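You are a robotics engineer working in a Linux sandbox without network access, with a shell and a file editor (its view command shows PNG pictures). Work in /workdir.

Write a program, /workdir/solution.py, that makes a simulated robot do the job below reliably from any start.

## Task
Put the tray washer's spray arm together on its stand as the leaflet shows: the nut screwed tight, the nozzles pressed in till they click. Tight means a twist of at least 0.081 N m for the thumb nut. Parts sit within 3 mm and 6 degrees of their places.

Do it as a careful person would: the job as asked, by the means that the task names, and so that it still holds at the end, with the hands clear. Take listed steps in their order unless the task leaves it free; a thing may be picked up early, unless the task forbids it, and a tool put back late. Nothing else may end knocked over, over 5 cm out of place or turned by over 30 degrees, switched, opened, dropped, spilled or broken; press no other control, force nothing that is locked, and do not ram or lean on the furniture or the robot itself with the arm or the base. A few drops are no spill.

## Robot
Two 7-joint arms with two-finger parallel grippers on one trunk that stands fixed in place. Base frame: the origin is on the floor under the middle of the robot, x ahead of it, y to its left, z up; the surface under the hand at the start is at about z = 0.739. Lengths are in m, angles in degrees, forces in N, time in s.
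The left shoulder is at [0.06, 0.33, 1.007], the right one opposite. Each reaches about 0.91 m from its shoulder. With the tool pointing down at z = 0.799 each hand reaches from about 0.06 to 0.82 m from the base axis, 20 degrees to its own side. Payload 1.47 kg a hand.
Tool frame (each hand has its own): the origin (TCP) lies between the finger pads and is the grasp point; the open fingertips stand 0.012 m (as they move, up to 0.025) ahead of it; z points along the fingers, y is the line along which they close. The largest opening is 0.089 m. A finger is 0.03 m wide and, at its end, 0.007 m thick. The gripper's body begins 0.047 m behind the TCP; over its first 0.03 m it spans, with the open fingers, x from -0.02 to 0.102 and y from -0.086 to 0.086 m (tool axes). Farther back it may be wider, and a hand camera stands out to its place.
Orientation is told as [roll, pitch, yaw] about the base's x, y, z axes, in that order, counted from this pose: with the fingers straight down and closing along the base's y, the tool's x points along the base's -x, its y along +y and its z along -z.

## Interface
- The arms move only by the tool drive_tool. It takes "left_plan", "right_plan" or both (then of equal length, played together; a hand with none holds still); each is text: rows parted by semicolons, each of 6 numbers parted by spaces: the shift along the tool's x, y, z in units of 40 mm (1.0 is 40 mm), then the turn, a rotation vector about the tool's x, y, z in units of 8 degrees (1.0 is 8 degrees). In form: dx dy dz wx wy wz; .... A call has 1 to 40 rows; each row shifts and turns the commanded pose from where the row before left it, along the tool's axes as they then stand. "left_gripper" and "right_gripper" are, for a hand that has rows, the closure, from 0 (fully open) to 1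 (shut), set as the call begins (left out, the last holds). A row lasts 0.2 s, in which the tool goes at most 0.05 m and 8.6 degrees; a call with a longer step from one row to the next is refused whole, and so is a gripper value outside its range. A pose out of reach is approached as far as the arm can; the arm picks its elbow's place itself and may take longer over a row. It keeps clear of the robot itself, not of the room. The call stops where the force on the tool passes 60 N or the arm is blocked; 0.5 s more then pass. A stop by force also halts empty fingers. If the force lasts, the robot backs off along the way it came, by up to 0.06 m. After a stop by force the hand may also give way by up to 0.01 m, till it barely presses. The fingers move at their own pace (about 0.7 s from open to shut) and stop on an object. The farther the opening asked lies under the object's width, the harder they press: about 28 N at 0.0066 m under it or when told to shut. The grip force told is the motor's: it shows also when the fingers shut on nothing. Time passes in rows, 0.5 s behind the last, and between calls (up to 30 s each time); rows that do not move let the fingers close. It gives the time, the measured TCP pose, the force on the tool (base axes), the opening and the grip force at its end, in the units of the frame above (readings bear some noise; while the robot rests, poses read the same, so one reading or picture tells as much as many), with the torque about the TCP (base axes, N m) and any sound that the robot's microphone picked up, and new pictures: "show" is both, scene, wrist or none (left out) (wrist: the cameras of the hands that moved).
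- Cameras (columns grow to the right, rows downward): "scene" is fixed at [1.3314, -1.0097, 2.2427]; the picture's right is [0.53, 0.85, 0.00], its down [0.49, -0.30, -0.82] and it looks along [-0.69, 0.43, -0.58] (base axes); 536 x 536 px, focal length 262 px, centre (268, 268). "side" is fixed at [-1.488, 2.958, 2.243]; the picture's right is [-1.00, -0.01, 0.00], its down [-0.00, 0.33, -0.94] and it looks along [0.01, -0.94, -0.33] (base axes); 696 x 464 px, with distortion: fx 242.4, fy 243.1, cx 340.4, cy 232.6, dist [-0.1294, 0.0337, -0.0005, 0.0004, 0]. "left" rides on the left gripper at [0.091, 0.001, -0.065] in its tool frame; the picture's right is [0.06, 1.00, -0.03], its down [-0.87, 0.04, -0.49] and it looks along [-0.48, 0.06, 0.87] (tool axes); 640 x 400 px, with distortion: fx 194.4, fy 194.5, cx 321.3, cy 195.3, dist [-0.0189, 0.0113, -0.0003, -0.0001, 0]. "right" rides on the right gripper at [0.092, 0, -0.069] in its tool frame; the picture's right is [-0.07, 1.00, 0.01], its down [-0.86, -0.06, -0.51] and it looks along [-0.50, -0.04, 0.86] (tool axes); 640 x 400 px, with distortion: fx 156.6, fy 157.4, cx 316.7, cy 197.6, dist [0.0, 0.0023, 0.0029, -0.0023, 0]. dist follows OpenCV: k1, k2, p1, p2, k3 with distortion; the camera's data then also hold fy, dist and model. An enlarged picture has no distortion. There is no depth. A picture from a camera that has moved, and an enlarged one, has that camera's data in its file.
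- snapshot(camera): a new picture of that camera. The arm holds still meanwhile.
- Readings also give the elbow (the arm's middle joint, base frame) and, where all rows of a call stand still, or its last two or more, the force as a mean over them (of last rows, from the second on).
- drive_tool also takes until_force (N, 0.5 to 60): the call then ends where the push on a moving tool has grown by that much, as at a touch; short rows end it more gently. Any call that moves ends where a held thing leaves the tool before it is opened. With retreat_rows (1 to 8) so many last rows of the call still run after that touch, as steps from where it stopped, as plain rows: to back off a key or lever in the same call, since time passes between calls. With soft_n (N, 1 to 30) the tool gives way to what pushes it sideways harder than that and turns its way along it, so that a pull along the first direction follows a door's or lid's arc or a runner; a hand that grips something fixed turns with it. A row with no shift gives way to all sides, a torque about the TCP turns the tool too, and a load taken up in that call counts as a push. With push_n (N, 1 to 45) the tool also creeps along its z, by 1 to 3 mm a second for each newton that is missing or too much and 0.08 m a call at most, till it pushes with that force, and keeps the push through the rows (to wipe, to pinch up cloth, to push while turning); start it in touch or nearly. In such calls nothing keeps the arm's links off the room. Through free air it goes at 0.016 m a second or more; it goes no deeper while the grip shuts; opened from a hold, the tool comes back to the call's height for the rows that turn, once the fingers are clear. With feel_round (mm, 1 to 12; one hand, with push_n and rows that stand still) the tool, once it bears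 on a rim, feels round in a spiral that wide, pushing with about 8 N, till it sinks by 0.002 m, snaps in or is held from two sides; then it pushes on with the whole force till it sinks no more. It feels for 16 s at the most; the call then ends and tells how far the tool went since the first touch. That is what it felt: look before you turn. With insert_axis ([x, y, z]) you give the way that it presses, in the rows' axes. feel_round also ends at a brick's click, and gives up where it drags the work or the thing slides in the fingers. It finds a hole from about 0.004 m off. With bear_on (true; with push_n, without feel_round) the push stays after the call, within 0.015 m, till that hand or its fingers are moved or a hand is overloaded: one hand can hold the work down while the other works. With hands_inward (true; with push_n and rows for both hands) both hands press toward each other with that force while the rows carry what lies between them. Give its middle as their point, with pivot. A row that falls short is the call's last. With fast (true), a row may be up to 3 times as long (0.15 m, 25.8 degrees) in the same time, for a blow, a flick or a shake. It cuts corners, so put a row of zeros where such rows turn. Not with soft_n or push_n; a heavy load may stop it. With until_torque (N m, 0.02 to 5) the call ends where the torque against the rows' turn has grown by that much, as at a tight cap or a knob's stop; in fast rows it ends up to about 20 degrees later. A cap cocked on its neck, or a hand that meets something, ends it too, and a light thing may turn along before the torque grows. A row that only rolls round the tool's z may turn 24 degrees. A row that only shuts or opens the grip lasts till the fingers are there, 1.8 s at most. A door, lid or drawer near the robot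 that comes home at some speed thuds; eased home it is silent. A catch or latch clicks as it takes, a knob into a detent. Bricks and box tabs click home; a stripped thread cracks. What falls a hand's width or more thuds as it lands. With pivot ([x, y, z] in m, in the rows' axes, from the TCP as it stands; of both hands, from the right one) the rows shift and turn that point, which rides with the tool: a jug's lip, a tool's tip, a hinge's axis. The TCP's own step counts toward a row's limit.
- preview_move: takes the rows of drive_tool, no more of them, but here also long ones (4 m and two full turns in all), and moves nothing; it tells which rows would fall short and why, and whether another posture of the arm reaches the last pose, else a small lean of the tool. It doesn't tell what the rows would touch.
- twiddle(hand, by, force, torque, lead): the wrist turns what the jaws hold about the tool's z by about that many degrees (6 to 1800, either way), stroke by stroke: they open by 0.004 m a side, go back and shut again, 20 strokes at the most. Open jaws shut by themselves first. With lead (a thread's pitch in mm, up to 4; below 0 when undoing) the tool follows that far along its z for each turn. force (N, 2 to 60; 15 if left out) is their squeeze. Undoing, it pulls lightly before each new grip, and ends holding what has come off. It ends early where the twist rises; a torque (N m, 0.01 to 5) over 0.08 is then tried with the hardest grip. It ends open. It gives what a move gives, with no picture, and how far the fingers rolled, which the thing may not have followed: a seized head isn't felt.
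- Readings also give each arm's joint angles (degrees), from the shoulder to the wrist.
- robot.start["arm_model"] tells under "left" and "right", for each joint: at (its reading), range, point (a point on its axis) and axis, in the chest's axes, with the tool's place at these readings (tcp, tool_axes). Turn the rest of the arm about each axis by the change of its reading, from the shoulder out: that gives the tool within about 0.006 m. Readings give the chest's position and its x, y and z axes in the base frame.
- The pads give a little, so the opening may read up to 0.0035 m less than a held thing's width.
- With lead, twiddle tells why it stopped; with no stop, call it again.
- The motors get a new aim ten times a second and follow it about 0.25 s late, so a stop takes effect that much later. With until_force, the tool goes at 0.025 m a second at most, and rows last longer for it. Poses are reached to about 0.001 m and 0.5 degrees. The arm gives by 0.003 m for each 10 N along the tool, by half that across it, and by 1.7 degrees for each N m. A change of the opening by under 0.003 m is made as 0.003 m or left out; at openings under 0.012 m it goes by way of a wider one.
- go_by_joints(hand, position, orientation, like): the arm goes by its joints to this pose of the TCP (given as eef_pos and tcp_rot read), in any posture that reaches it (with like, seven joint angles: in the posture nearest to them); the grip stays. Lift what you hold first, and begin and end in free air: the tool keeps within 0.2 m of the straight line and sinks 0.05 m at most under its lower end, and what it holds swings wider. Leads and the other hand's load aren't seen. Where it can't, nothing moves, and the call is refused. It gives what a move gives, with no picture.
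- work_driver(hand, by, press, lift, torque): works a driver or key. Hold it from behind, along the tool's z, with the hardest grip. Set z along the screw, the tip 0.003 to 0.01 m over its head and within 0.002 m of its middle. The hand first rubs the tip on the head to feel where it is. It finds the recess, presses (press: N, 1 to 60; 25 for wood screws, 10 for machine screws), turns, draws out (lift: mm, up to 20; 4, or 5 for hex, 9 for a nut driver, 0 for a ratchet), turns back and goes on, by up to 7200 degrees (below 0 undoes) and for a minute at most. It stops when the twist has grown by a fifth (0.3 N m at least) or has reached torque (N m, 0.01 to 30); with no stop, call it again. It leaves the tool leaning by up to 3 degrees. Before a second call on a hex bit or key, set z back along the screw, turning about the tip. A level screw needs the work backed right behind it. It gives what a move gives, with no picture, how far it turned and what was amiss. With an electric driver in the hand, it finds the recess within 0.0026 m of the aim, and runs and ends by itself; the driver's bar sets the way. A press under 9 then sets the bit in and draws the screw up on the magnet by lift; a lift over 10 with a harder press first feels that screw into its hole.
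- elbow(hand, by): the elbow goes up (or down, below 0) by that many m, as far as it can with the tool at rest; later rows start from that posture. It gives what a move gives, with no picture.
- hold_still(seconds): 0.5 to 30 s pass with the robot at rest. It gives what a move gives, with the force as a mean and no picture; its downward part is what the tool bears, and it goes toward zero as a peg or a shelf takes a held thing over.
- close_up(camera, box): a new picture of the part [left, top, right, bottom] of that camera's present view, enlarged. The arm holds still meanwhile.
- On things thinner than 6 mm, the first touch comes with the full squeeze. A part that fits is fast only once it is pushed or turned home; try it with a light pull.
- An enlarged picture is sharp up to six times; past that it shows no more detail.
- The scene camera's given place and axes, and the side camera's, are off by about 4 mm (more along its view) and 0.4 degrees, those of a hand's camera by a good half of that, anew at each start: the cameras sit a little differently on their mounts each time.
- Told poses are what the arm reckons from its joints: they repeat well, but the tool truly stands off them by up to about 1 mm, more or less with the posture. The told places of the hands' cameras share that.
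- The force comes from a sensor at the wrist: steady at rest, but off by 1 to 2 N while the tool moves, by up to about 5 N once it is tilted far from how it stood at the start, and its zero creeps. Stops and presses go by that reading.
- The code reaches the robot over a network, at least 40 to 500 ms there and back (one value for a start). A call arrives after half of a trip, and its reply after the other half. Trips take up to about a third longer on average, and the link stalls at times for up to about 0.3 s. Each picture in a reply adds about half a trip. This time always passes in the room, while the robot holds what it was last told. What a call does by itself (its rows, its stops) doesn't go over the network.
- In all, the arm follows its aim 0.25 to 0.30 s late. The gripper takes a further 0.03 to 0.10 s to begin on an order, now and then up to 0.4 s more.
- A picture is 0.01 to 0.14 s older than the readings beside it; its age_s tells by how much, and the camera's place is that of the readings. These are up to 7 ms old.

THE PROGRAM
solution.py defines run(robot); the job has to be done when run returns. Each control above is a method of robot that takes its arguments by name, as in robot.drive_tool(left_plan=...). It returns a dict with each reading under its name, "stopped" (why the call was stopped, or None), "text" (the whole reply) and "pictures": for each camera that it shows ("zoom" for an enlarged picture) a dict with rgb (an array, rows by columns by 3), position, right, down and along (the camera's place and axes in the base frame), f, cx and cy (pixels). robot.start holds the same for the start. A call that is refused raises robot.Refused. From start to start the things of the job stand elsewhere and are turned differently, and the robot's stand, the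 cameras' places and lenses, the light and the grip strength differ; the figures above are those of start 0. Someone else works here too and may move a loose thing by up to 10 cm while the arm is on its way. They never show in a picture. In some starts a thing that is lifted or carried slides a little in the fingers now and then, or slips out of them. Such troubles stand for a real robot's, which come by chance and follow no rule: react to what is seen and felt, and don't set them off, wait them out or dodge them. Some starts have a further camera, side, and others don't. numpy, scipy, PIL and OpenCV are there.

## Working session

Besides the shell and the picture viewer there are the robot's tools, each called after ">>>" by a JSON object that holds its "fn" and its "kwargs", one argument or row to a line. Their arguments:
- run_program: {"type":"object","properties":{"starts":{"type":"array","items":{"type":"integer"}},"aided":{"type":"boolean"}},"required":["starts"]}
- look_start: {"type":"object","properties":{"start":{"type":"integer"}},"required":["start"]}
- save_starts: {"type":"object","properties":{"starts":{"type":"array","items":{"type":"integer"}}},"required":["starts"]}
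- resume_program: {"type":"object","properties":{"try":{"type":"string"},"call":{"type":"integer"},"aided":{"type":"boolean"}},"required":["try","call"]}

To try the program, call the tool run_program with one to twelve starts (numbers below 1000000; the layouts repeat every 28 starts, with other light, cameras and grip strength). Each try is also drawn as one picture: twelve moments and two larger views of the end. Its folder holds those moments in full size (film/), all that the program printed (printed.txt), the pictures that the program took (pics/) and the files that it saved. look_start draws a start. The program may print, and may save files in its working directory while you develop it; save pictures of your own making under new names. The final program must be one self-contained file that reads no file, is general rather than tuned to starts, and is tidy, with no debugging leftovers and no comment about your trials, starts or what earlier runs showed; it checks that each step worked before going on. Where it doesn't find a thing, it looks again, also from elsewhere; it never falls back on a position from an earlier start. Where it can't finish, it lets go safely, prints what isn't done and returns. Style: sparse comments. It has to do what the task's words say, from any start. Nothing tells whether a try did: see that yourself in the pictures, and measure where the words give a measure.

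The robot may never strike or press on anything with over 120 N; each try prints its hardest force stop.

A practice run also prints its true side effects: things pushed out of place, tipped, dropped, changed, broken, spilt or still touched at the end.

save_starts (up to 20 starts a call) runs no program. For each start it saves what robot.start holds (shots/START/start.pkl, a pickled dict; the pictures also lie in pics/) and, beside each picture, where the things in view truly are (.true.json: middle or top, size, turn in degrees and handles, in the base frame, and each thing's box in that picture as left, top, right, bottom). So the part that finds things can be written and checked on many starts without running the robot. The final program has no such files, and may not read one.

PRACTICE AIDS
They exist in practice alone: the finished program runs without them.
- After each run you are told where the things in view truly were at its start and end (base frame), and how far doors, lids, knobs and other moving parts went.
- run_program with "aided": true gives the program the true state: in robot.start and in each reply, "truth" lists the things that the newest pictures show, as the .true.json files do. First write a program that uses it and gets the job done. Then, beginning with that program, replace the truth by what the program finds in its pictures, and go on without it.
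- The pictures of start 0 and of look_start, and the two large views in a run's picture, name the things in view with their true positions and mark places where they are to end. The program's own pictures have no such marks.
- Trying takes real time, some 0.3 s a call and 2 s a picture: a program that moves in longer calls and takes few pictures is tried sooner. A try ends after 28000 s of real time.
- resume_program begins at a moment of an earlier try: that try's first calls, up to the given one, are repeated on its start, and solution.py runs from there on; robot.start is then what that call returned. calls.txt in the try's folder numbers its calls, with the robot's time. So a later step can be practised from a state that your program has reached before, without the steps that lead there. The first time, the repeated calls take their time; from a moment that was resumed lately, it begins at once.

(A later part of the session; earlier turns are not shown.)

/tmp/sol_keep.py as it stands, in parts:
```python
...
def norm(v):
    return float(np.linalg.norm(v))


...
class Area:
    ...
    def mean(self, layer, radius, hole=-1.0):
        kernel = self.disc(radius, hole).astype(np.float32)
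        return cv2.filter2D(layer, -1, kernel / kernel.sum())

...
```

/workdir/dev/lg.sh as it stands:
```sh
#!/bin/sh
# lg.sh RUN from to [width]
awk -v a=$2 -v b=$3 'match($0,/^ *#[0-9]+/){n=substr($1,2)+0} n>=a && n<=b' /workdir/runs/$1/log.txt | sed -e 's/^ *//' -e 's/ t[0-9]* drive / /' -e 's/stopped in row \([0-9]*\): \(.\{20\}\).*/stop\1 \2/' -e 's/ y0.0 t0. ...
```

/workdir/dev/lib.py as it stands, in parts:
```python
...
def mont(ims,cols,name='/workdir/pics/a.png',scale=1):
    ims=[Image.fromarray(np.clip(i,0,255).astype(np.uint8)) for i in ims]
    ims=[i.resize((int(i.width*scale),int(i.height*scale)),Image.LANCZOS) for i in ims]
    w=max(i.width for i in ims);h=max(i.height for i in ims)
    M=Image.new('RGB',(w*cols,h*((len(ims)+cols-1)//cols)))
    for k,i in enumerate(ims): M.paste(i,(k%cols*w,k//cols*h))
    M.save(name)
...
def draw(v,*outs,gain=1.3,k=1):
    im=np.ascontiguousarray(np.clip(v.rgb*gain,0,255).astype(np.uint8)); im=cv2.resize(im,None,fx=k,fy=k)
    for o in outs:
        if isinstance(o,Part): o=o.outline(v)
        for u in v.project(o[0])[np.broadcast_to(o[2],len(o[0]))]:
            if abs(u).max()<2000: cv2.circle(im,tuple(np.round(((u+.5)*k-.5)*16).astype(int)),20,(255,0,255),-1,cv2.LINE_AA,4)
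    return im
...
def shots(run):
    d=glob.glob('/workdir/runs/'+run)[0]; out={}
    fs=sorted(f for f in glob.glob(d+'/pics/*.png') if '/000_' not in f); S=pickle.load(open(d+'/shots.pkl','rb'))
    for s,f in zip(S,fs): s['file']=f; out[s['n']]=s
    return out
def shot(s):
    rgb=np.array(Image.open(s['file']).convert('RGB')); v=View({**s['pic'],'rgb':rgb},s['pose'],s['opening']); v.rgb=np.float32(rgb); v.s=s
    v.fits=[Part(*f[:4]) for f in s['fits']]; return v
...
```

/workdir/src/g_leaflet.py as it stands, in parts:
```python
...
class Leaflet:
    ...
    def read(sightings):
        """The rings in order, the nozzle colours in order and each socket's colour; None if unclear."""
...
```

```bash
cd /workdir && sh dev/lg.sh 033_start4 200 240 190
```

```text
#200 close_up l
fit <stand [652.9 -0.1 795.6] err[-0.1 -0.1 -0.4] tt0> q0.61 
fit <stand [652.8 -0.1 795.1] err[-0.2 -0.1 -0.9] tt0> q0.65 
fit <stand [652.8 -0.1 795.1] err[-0.2 -0.1 -0.9] tt0> q0.65 
= aim_at_spindle <green [652.8 -0.1 837.4] err[-0.2 -0.1 -1.6] tt0> 
> rise_over left <green [652.8 -0.1 837.4] err[-0.2 -0.1 -1.6] tt0>
#201 close_up l
fit <green [652.8 0.1 839.4] err[-0.2 0.1 0.4] tt0> q0.49 
= rise_over 0.00198 
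> find_bar left
> sight_bar left <bar [652.8 -0.1 810.1] y40.0 t0.0 err[-0.2 -0.1 -0.9] tt0>
#202 close_up l
fit <bar [652.6 0.1 809.6] y40.1 t0.0 err[-0.4 0.1 -1.4] tt0> q0.59 
= sight_bar <bar [652.6 0.1 809.6] y40.1 t0.0 err[-0.4 0.1 -1.4] tt0> 
= find_bar left 
> press_in blue -47.7 False
> insert blue -47.7
> fetch blue ((0, <blue [615.9 -31.1 822.6] y40.1 t0.0>))
> over <blue [615.9 -31.1 822.6] y40.1 t0.0> ([615.9 -31.1 847.9] y175 l0)
= over ([615.9 -31.1 882] y175 l0) 
> over <blue [615.9 -31.1 822.6] y40.1 t0.0> ([615.9 -31.1 847.9] y-170 l0)
= over ([615.9 -31.1 882] y-170 l0) 
> over <blue [615.9 -31.1 822.6] y40.1 t0.0> ([615.9 -31.1 847.9] y160 l0)
= over ([615.9 -31.1 882] y160 l0) 
> over <blue [615.9 -31.1 822.6] y40.1 t0.0> ([615.9 -31.1 847.9] y-155 l0)
= over ([615.9 -31.1 882] y-155 l0) 
> over <blue [615.9 -31.1 822.6] y40.1 t0.0> ([615.9 -31.1 847.9] y145 l0)
= over ([615.9 -31.1 882] y145 l0) 
> over <blue [615.9 -31.1 822.6] y40.1 t0.0> ([615.9 -31.1 847.9] y-140 l0)
= over ([615.9 -31.1 882] y-140 l0) 
> over <blue [615.9 -31.1 822.6] y40.1 t0.0> ([615.9 -31.1 847.9] y130 l0)
= over ([615.9 -31.1 882] y130 l0) 
> over <blue [615.9 -31.1 822.6] y40.1 t0.0> ([615.9 -31.1 847.9] y-125 l0)
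= over ([615.9 -31.1 882] y-125 l0) 
> over <blue [615.9 -31.1 822.6] y40.1 t0.0> ([615.9 -31.1 847.9] y115 l0)
= over ([615.9 -31.1 882] y115 l0) 
> over <blue [615.9 -31.1 822.6] y40.1 t0.0> ([615.9 -31.1 847.9] y-110 l0)
= over ([615.9 -31.1 882] y-110 l0) 
> over <blue [615.9 -31.1 822.6] y40.1 t0.0> ([615.9 -31.1 847.9] y100 l0)
= over ([615.9 -31.1 882] y100 l0) 
> over <blue [615.9 -31.1 822.6] y40.1 t0.0> ([615.9 -31.1 847.9] y-95 l0)
= over ([615.9 -31.1 882] y-95 l0) 
> over <blue [615.9 -31.1 822.6] y40.1 t0.0> ([615.9 -31.1 847.9] y85 l0)
= over ([615.9 -31.1 882] y85 l0) 
> over <blue [615.9 -31.1 822.6] y40.1 t0.0> ([615.9 -31.1 847.9] y-80 l0)
= over ([615.9 -31.1 882] y-80 l0) 
> over <blue [615.9 -31.1 822.6] y40.1 t0.0> ([615.9 -31.1 847.9] y70 l0)
= over ([615.9 -31.1 882] y70 l0) 
> over <blue [615.9 -31.1 822.6] y40.1 t0.0> ([615.9 -31.1 847.9] y-65 l0)
= over ([615.9 -31.1 882] y-65 l0) 
> over <blue [615.9 -31.1 822.6] y40.1 t0.0> ([615.9 -31.1 847.9] y55 l0)
= over ([615.9 -31.1 882] y55 l0) 
> take <blue [692 265 766.8] err[-1 -1 -1.2] tt0> left 255 0
#203 l gripper=0.638 p[653.7 0.3 912.3] r[-0 -0 -179] F[-0.5 -0.6 0.2] w32.1 T0.0 
> travel left ([692 265 847.1] y-105 l0)
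#204 t361 go_by l  p[692.4 264.1 897.3] r[0 0 -105] F[-0.7 -0.5 0.2] w32.1 T0.0 
#205 t363 go_by l  p[692.6 265.2 848.1] r[0 0 -105] F[-0.6 -0.5 0.2] w32.1 T0.01 
> confirm left <blue [692 265 766.8] err[-1 -1 -1.2] tt0>
#206 close_up l
fit <blue [692.7 266 766.8] err[-0.3 0 -1.2] tt0> q0.59 
fit <blue [692.7 266 766.8] err[-0.3 0 -1.2] tt0> q0.59 
= confirm <blue [692.7 266 766.8] err[-0.3 0 -1.2] tt0> 
> close_on left <blue [692.7 266 766.8] err[-0.3 0 -1.2] tt0> ([692.7 266 792.1] y-105 l0)
#207 l  p[692.6 266.1 821.9] r[-0 0 -105] F[-0.6 -0.5 0] w32.1 T0.0 
#208 l until_force=6 p[692 266.2 792] r[-0 0 -105] F[-0.3 -0.5 0.1] w32.1 T0.0 
#209 l gripper=1 p[692 266.1 792.3] r[-0 0 -105] F[-0.5 -0.5 0.5] w18.0 T0.0 
#210 l  p[691.5 266.4 847.1] r[-0 0 -105] F[-0.5 -0.4 -0.1] w18.0 T0.0 
= fetch left 
> present left ((0, <blue [615.9 -31.1 822.6] y40.1 t0.0>)) .
> check_grip left
#211 close_up l
fit <blue [691.3 266.4 822.1] y75.0 t0.0 err[-0.7 0.4 -0.9] tt0> q0.58 
fit <blue [691.3 266.5 822.3] y75.0 t0.3 err[-0.7 0.5 -0.7] tt0> q0.58 
> over <blue [615.9 -31.1 822.6] y40.1 t0.0> ([616 -31 847.5] y-140 l0)
= over ([616 -31 881.6] y-140 l0) 
> over <blue [615.9 -31.1 822.6] y40.1 t0.0> ([615.9 -31 847.5] y-125 l0)
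= over ([615.9 -31 881.6] y-125 l0) 
> over <blue [615.9 -31.1 822.6] y40.1 t0.0> ([616 -31 847.5] y-155 l0)
= over ([616 -31 881.6] y-155 l0) 
> over <blue [615.9 -31.1 822.6] y40.1 t0.0> ([615.9 -31 847.5] y-110 l0)
= over ([615.9 -31 881.6] y-110 l0) 
> over <blue [615.9 -31.1 822.6] y40.1 t0.0> ([616 -31.1 847.5] y-170 l0)
= over ([616 -31.1 881.6] y-170 l0) 
> over <blue [615.9 -31.1 822.6] y40.1 t0.0> ([615.9 -31 847.5] y-95 l0)
= over ([615.9 -31 881.6] y-95 l0) 
> over <blue [615.9 -31.1 822.6] y40.1 t0.0> ([616 -31.1 847.5] y175 l0)
= over ([616 -31.1 881.6] y175 l0) 
> over <blue [615.9 -31.1 822.6] y40.1 t0.0> ([615.8 -31.1 847.5] y-80 l0)
= over ([615.8 -31.1 881.6] y-80 l0) 
> over <blue [615.9 -31.1 822.6] y40.1 t0.0> ([616 -31.1 847.5] y160 l0)
= over ([616 -31.1 881.6] y160 l0) 
> over <blue [615.9 -31.1 822.6] y40.1 t0.0> ([615.8 -31.1 847.5] y-65 l0)
= over ([615.8 -31.1 881.6] y-65 l0) 
> over <blue [615.9 -31.1 822.6] y40.1 t0.0> ([616 -31.1 847.5] y145 l0)
= over ([616 -31.1 881.6] y145 l0) 
> over <blue [615.9 -31.1 822.6] y40.1 t0.0> ([615.8 -31.1 847.5] y-50 l0)
= over ([615.8 -31.1 881.6] y-50 l0) 
> over <blue [615.9 -31.1 822.6] y40.1 t0.0> ([616 -31.2 847.5] y130 l0)
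= over ([616 -31.2 881.6] y130 l0) 
> over <blue [615.9 -31.1 822.6] y40.1 t0.0> ([615.8 -31.1 847.5] y-35 l0)
= over ([615.8 -31.1 881.6] y-35 l0) 
> over <blue [615.9 -31.1 822.6] y40.1 t0.0> ([616 -31 847.5] y-140 l0)
= over ([616 -31 881.6] y-140 l0) 
> travel left ([616 -31 881.6] y-140 l0)
#212 t372 go_by l  p[691.9 266.3 936.9] r[-0 0 -105] F[-0.1 -0.4 0.1] w18.0 T0.0 
#213 t374 go_by l  p[615.8 -31.7 936.9] r[-0 0 -140] F[-0.5 -0.6 0.2] w18.0 T0.0 
#214 t375 go_by l  p[616.2 -31.3 881.9] r[0 0 -140] F[-0.2 -0.5 0] w18.0 T0.0 
> aim_at_socket left <blue [615.9 -31.1 822.6] y40.1 t0.0>
#215 close_up l
fit <bar [653.2 0 810.1] y40.1 t0.0 err[0.2 0 -0.9] tt0> q0.68 
fit <bar [654.3 1.5 812.6] y40.6 t0.0 err[1.3 1.5 1.6] tt0> q0.69 
= aim_at_socket <blue [617.7 -29.8 825.1] y40.1 t0.0> 
> check_grip left
#216 close_up l
fit <blue [615.9 -31.5 856.4] y40.1 t0.5 err[-0.1 0.5 -0.6] tt1> q0.61 
fit <blue [615.9 -31.4 856.5] y40.1 t0.5 err[-0.1 0.6 -0.5] tt1> q0.59 
#217 l  p[617.3 -28.9 863.8] r[0 0 -140] F[-0.5 -0.4 -0.1] w18.0 T0.01 
#218 l  p[618.4 -29.5 864.9] r[0 0 -140] F[-0.5 -0.3 0.1] w18.0 T0.01 
= present (<blue [615.9 -31.1 822.6] y40.1 t0.0>, ([618.1 -29.6 850.6] y-140 l0)) 
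> press left [0.6181 -0.0297 0.8263] 21
#219 l until_force=5 p[618.3 -30.9 857] r[0 0 -140] F[0 -0.1 1.7] w18.0 T0.0 stop6 the force on the too
#220 l  p[617.6 -30.3 856.5] r[0 0 -140] F[-0.8 -1.5 3.9] w18.0 T-0.01 
#221 l  p[618 -30.6 856.3] r[0 -0 -140] F[-1.4 -0.6 7.7] w18.0 T0.01 
#222 l  p[618.5 -31.4 856.4] r[0 0 -140] F[-1.4 -1.2 10.8] w18.0 T0.0 
#223 l  p[618.2 -31.1 856.3] r[0 0 -140] F[-1.1 -1.5 14.3] w18.0 T0.01 
#224 l  p[618 -31.1 856.2] r[0 0 -140] F[-1.5 -1.3 17.2] w18.0 T0.0 
#225 l  p[616.6 -32.5 853.8] r[0 -0 -140] F[-2 -4.7 16.9] w18.0 T-0.02 
#226 l  p[613.7 -34.1 849.6] r[-0 -0 -140] F[-3.8 -5.7 16.7] w18.0 T-0.06 
#227 l  p[611 -34.1 844.3] r[0 0 -140] F[-3.8 -5.8 13.1] w18.0 T-0.05 
#228 l  p[610.7 -33.7 844.4] r[-0 0 -140] F[-2.9 -4.3 9.7] w18.0 T-0.04 
#229 l  p[610.8 -33.8 844.5] r[-0 0 -140] F[-3.9 -2.8 6.3] w18.0 T0.01 
#230 l  p[610.9 -33.4 844.9] r[0 -0 -140] F[-3.3 -1.6 1.9] w17.7 T0.03 
#231 l  p[611.5 -32.9 846.8] r[0 0 -140] F[-2.4 -2.3 0.4] w17.7 T0.0 
= press 0.0172 
#232 l gripper=0.644 p[612.9 -31.7 846.5] r[-0 0 -140] F[-0.3 -0.3 0.2] w31.2 T0.0 
#233 l  p[612.8 -32.6 896.9] r[-0 0 -140] F[-0.5 -0.5 -0.1] w31.2 T0.0 
= insert left 
> push_home blue -47.7
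> plan_push <blue [615.9 -31.1 822.6] y40.1 t0.0> -47.7
> plan_touch left [0.6159 -0.0311 0.8357] . .
= plan_touch (0.0192, ([615.9 -31.1 860.7] y-140 l0)) 
> plan_touch right [0.6159 -0.0311 0.8357] . .
= plan_touch (0.302, ([615.9 -31.1 860.7] y-155 l0)) 
= plan_push (left, ([615.9 -31.1 860.7] y-140 l0), None) 
#234 l gripper=0.663 p[612.8 -32.6 896.7] r[-0 0 -140] F[-0.6 -0.4 0.1] w31.2 T0.0 
> travel left ([615.9 -31.1 900.7] y-140 l0)
#235 t396 go_by l  p[616.4 -31 899.8] r[-0 0 -140] F[-0.5 -0.2 0] w31.2 T0.0 
> sight_nozzle left <blue [615.9 -31.1 822.6] y40.1 t0.0>
#236 close_up l
fit <blue [609.2 -35.1 826.6] y40.1 t0.0 err[-1.8 -1.1 -2.4] tt38> q0.33 
fit <blue [609.2 -35.2 826.6] y40.1 t0.0 err[-1.8 -1.2 -2.4] tt38> q0.33 
= sight_nozzle <blue [609.2 -35.1 826.6] y40.1 t0.0 err[-1.8 -1.1 -2.4] tt38> 
#237 l gripper=1 p[616.5 -31.3 900.3] r[-0 0 -140] F[-0.5 -0.3 0] w0.0 T0.0 
#238 l  p[609 -34.9 873.9] r[0 -0 -140] F[-0.4 -0.5 0.1] w0.0 T0.0 
> press left [0.6092 -0.0351 0.8397] 52
#239 l until_force=5 p[609.2 -35.9 864] r[0 -0 -140] F[-0.4 -0.1 1.5] w0.0 T0.0 stop6 the force on the too
#240 l  p[608.1 -35.7 863.7] r[0 0 -140] F[-0.8 -0.9 3.9] w0.0 T0.0 
```

```bash
cd /workdir && grep -l "= explore\|> explore" runs/*/log.txt | wc -l; grep -n "has left the fingers\|thud\|left the tool" runs/*/log.txt | cut -c1-260
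```

```text
31
runs/026_start44/log.txt:731:  #429 t506 drive l gripper=0.649 p[771.2 -21.3 838] r[0 22 135] F[-0.5 0.7 -0.4] w31.2 T0.01 heard: thud | stops so far: 2
runs/027_start3/log.txt:116:    #65 t89 drive l  p[481.5 133.8 823.2] r[0 20 -89] F[0.4 -0.2 0.4] w0.0 T-0.01 stopped in row 7: the held thing left the tool; the commanded pose is now the measured one
runs/027_start3/log.txt:117:   !! close_on Trouble('the bar has left the fingers')
runs/033_start27/log.txt:1793:     #371 t535 drive l  p[621.6 -154.6 836.2] r[0 10 165] F[-0.1 0.6 0.2] w0.0 T-0.04 stopped in row 6: the held thing left the tool; the commanded pose is now the measured one
runs/033_start27/log.txt:1794:    !! close_on Trouble('the blue nozzle has left the fingers')
```

```bash
cd /workdir && for f in runs/0[23]*/log.txt; do echo "$f $(grep -c '> close_on' $f)"; done | awk '$2>0{printf "%s:%s ", substr($1,6,length($1)-13), $2; s+=$2} END{print s}'; python3 - <<'E'
import re,glob
# in-grip tilts seen by check_grip
for f in sorted(glob.glob('/workdir/runs/0[23]*/log.txt')):
    t=open(f).read(); out=[]
    for b in t.split('> check_grip')[1:]:
        m=re.findall(r'#(\d+) close_up.*\n\s*fit .*\n\s*fit <(\w+) .*? t(\S+).*?tt(\S+)> q(\S+)',b[:500])
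        if m and m[0][3]!='None' and float(m[0][3])>=4: out.append('#%s %s t%s tt%s'%m[0][:4])
    if out: print(f.split('/')[-2],out)
E
```

```text
022_start1:10 022_start34:4 022_start39:10 022_start44:2 023_start34:7 023_start39:10 023_start44:4 026_start34:10 026_start44:7 027_start0:10 027_start3:4 027_start34:10 027_start4:2 027_start44:5 033_start10:10 033_start12:2 033_start14:10 033_start27:8 033_start3:11 033_start34:10 033_start4:9 033_start44:8 033_start7:10 033_start8:10 183
022_start1 ['#222 blue t25.1 tt27', '#258 red t5.5 tt5', '#293 red t14.5 tt15']
022_start39 ['#239 red t10.0 tt12']
027_start0 ['#234 blue t11.8 tt12', '#389 red t9.8 tt10', '#398 red t9.8 tt10', '#407 red t10.1 tt10', '#416 red t9.5 tt10', '#424 red t9.8 tt10']
033_start10 ['#346 red t19.6 tt19']
033_start14 ['#469 red t4.4 tt5']
033_start4 ['#343 blue t5.3 tt5']
033_start44 ['#585 blue t39.4 tt6']
```

```bash
cd /workdir && cat > dev/lat.py <<'E'
import re,glob,sys,numpy as np
np.set_printoptions(precision=1,suppress=True)
A=[]
for f in sorted(glob.glob('/workdir/runs/%s/log.txt'%sys.argv[1])):
    t=open(f).read(); out=[]
    for m in re.finditer(r'p\[(.*?)\].*\n\s*= present \(<(?:blue|red).*?>, \(\[(.*?)\].*\n\s*> press .*\n\s*#\d+.*? p\[(.*?)\]',t):
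        a,h,b=(np.array(x.split(),float) for x in m.groups())
        A.append((np.linalg.norm((a-h)[:2]),np.linalg.norm((b-h)[:2]))); out.append('%.1f>%.1f'%A[-1])
    print(f.split('/')[-2],*out)
print(np.mean(A,0))
E
python3 dev/lat.py '033*'
```

```text
033_start0
033_start10 0.6>0.4 0.7>1.0 0.1>0.6 0.5>0.8 0.7>0.3 1.0>0.6 0.5>0.6
033_start12
033_start14 0.4>0.8 0.2>1.1 0.1>1.6 0.3>1.5 0.4>1.0 0.7>0.8 0.5>1.4
033_start17
033_start27 0.3>1.3 0.5>0.9 0.1>0.8
033_start3 0.1>0.9 0.2>0.9 0.9>0.9 0.3>0.2 0.2>1.1 0.6>0.8
033_start34 0.5>0.4 0.3>0.7 0.4>1.0 0.3>0.5 0.5>0.7 0.9>1.7
033_start4 0.3>1.3 0.7>1.4 0.5>0.6 0.4>0.5 0.6>0.9 0.4>1.1
033_start44 0.3>1.3 0.6>0.7 0.6>1.2 0.2>0.3
033_start7 0.4>0.7 0.7>0.8 0.6>0.7 0.3>0.3 0.6>1.4 0.6>0.9
033_start8 0.7>0.7 0.2>0.4 0.1>1.5 0.1>1.0 1.2>1.1 0.5>1.7
[0.5 0.9]
```

```bash
cd /workdir && sh dev/lg.sh 033_start4 272 284 190 | grep -v '^[>=] over'
```

```text
#272 l gripper=1 p[743.4 250 792.2] r[-0 0 -120] F[-0.8 -0.5 0.2] w18.0 T0.0 
#273 l  p[743.5 250.4 847.5] r[-0 0 -120] F[-0.8 -0.5 -0.2] w18.0 T0.0 
= fetch left 
> present left ((0, <blue [616 -30.2 822.6] y39.4 t0.0 err[5 3.8 -6.4] tt48>)) .
> check_grip left
#274 close_up l
fit <blue [743.9 250.9 822.5] y60.0 t0.0 err[-0.1 0.9 -0.5] tt0> q0.59 
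fit <blue [744 251 822.7] y60.0 t0.2 err[-0 1 -0.3] tt0> q0.57 
> travel left ([616.8 -29.8 881.6] y39 l-0)
#275 t440 go_by l  p[743.4 250.3 936.9] r[-0 0 -120] F[-0.7 -0.4 -0.5] w18.0 T0.0 
#276 t445 go_by l  p[617 -30.2 937.9] r[0 0 39] F[-0.7 -0.5 0.2] w17.7 T0.0 
#277 t446 go_by l  p[616.6 -29.7 881.9] r[-0 0 40] F[-0.7 -0.3 -0.1] w17.7 T0.0 
> aim_at_socket left <blue [616 -30.2 822.6] y39.4 t0.0 err[5 3.8 -6.4] tt48>
#278 close_up l
fit <bar [652.3 -1.8 810.1] y39.1 t0.0 err[-0.7 -1.8 -0.9] tt0> q0.28 
fit <bar [651.7 -2 811] y39.3 t0.2 err[-1.3 -2 -0] tt0> q0.31 
= aim_at_socket <blue [614.4 -32.4 823.6] y39.1 t0.0 err[3.4 1.6 -5.4] tt48> 
> check_grip left
#279 close_up l
fit <blue [616.7 -30.3 856.2] y-140.5 t0.1 err[0.7 0.7 -0.8] tt0> q0.62 
fit <blue [616.7 -30.3 856.2] y-140.5 t0.2 err[0.7 0.7 -0.8] tt0> q0.60 
#280 l  p[617.9 -31.8 870.7] r[-0 -0 40] F[1.4 1.2 8.7] w17.7 T0.0 
#281 l  p[617.5 -31 870.2] r[-0 -0 39] F[4 1.5 16] w17.7 T0.01 
#282 l  p[615.1 -33 867.5] r[-0 1 39] F[3.8 1.9 19.9] w17.7 T0.01 
#283 l  p[614.8 -32.5 866.4] r[-0 0 39] F[4.1 1.3 22.9] w17.7 T0.0 
= present (<blue [616 -30.2 822.6] y39.4 t0.0 err[5 3.8 -6.4] tt48>, ([614.4 -31.9 849.3] y39 l-0)) 
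> press left [0.6148 -0.0331 0.8276] 21
#284 l until_force=5 p[615.8 -32 861.6] r[0 0 40] F[-0.7 -0.2 2.2] w17.7 T0.01 stop4 the force on the too
```

```bash
cd /workdir && sh dev/lg.sh 033_start27 370 470 150 | grep -v '^[>=] over\|travel\|go_by\|^fit' | head -70; ls runs/033_start27 runs/033_start27/film
```

```text
#370 l gripper=1 p[620.4 -154 795.5] r[0 10 165] F[0 0.5 0.1] w17.9 T-0.02 
#371 l  p[621.6 -154.6 836.2] r[0 10 165] F[-0.1 0.6 0.2] w0.0 T-0.04 stop6 the held thing left 
!! close_on Trouble('the blue nozzle has left the fingers')
> back_off 
#372 l until_force=15 p[621.8 -154.3 849.3] r[0 10 165] F[0.1 0.7 -0.1] w0.0 T-0.03 
> press_in blue 95.4 True
> find_bar 
> go_and_look [0.6877 -0.0071 0.8449]
#373 l gripper=0.494 p[621.9 -154.3 849.3] r[0 10 165] F[0 0.8 -0.1] w44.8 T-0.02 
= go_and_look left 
> aim_at_spindle left <bar [687.7 -7.1 810.7] y84.7 t0.0 err[1.7 -2.1 -1.3] tt0>
#376 close_up l
= aim_at_spindle <bar [687.1 -5.9 811.7] y84.7 t0.0 err[1.1 -0.9 -0.3] tt0> 
> sight_bar left <bar [687.1 -5.9 811.7] y84.7 t0.0 err[1.1 -0.9 -0.3] tt0>
#377 close_up l
= sight_bar <bar [685.9 -4.6 810.9] y84.8 t0.0 err[-0.1 0.4 -1.1] tt0> 
= find_bar left 
> go_and_look [0.6959 0.0904 0.8364]
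= go_and_look left 
> sight_nozzle left <blue [695.9 90.4 823.3] y84.8 t0.0>
#379 close_up l
> insert blue 95.4
> fetch blue ((0, <blue [695.9 90.4 823.3] y84.8 t0.0>))
> search 0
#380 l gripper=0 p[695.6 90.7 921.7] r[0 -0 -160] F[-0.5 0.8 0.1] w89.0 T-0.01 
#381 r gripper=0 p[520.2 -549.7 1120.2] r[-0 0 155] F[0.3 -0.4 -0.2] w89.0 T-0.03 
> survey 0
#383 snapshot l
#385 snapshot l
#386 close_up l
#388 snapshot l
#390 snapshot l
#392 snapshot r
#394 snapshot r
#395 close_up r
#397 snapshot r
#399 snapshot r
= survey (10) 
> take_stock (10) . .
> take <blue [791 -104 767.2]> right 165 -30
#400 r gripper=0.638 p[500.1 -230 1149.8] r[0 -10 120] F[-0.1 -0.5 -0.1] w32.6 T-0.03 
> confirm right <blue [791 -104 767.2]>
#403 close_up r
> look_round right <blue [791 -104 767.2]>
#404 snapshot r
> take_stock (.) . (red, blue)
> really_there <blue [807 -100 767.2] err[1 1 10.2] tt90>
> go_and_look [0.807 -0.1 0.7804]
#405 r gripper=0.494 p[787.4 -103.1 851.9] r[-0 30 165] F[0.1 -0.7 -0.6] w44.5 T0.02 
= go_and_look right 
> confirm right <blue [807 -100 767.2] err[1 1 10.2] tt90>
#407 close_up r
> look_round right <blue [807 -100 767.2] err[1 1 10.2] tt90>
#408 snapshot r
> take_stock (.) . (red, blue)
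= really_there False 
> search 1
#409 l gripper=0 p[520.1 549 1119.8] r[0 0 -155] F[-0.3 0.8 0.3] w89.0 T0.0 
#410 r gripper=0 p[807.5 -100.1 865.8] r[-0 30 160] F[0.4 -0.4 -0.4] w89.0 T-0.01 
> survey 1
#412 snapshot l
#414 snapshot l
#415 close_up l
#417 snapshot l
#419 snapshot l
#421 snapshot r
#423 snapshot r
#424 close_up r
#426 snapshot r
#428 snapshot r
runs/033_start27:
calls.txt
film
film.png
log.txt
pics
printed.txt
shots.pkl
solution.py

runs/033_start27/film:
00_0s.png
01_22s.png
02_65s.png
03_89s.png
04_119s.png
05_166s.png
06_209s.png
07_291s.png
08_364s.png
09_452s.png
10_620s.png
11_663s.png
```

```bash
cd /workdir && python3 - <<'E'
exec(open('dev/lib.py').read())
S=shots('033_start27')
mont([draw(shot(S[n])) for n in (392,395,407,408)],2)
E
```

```text
(no output)
```

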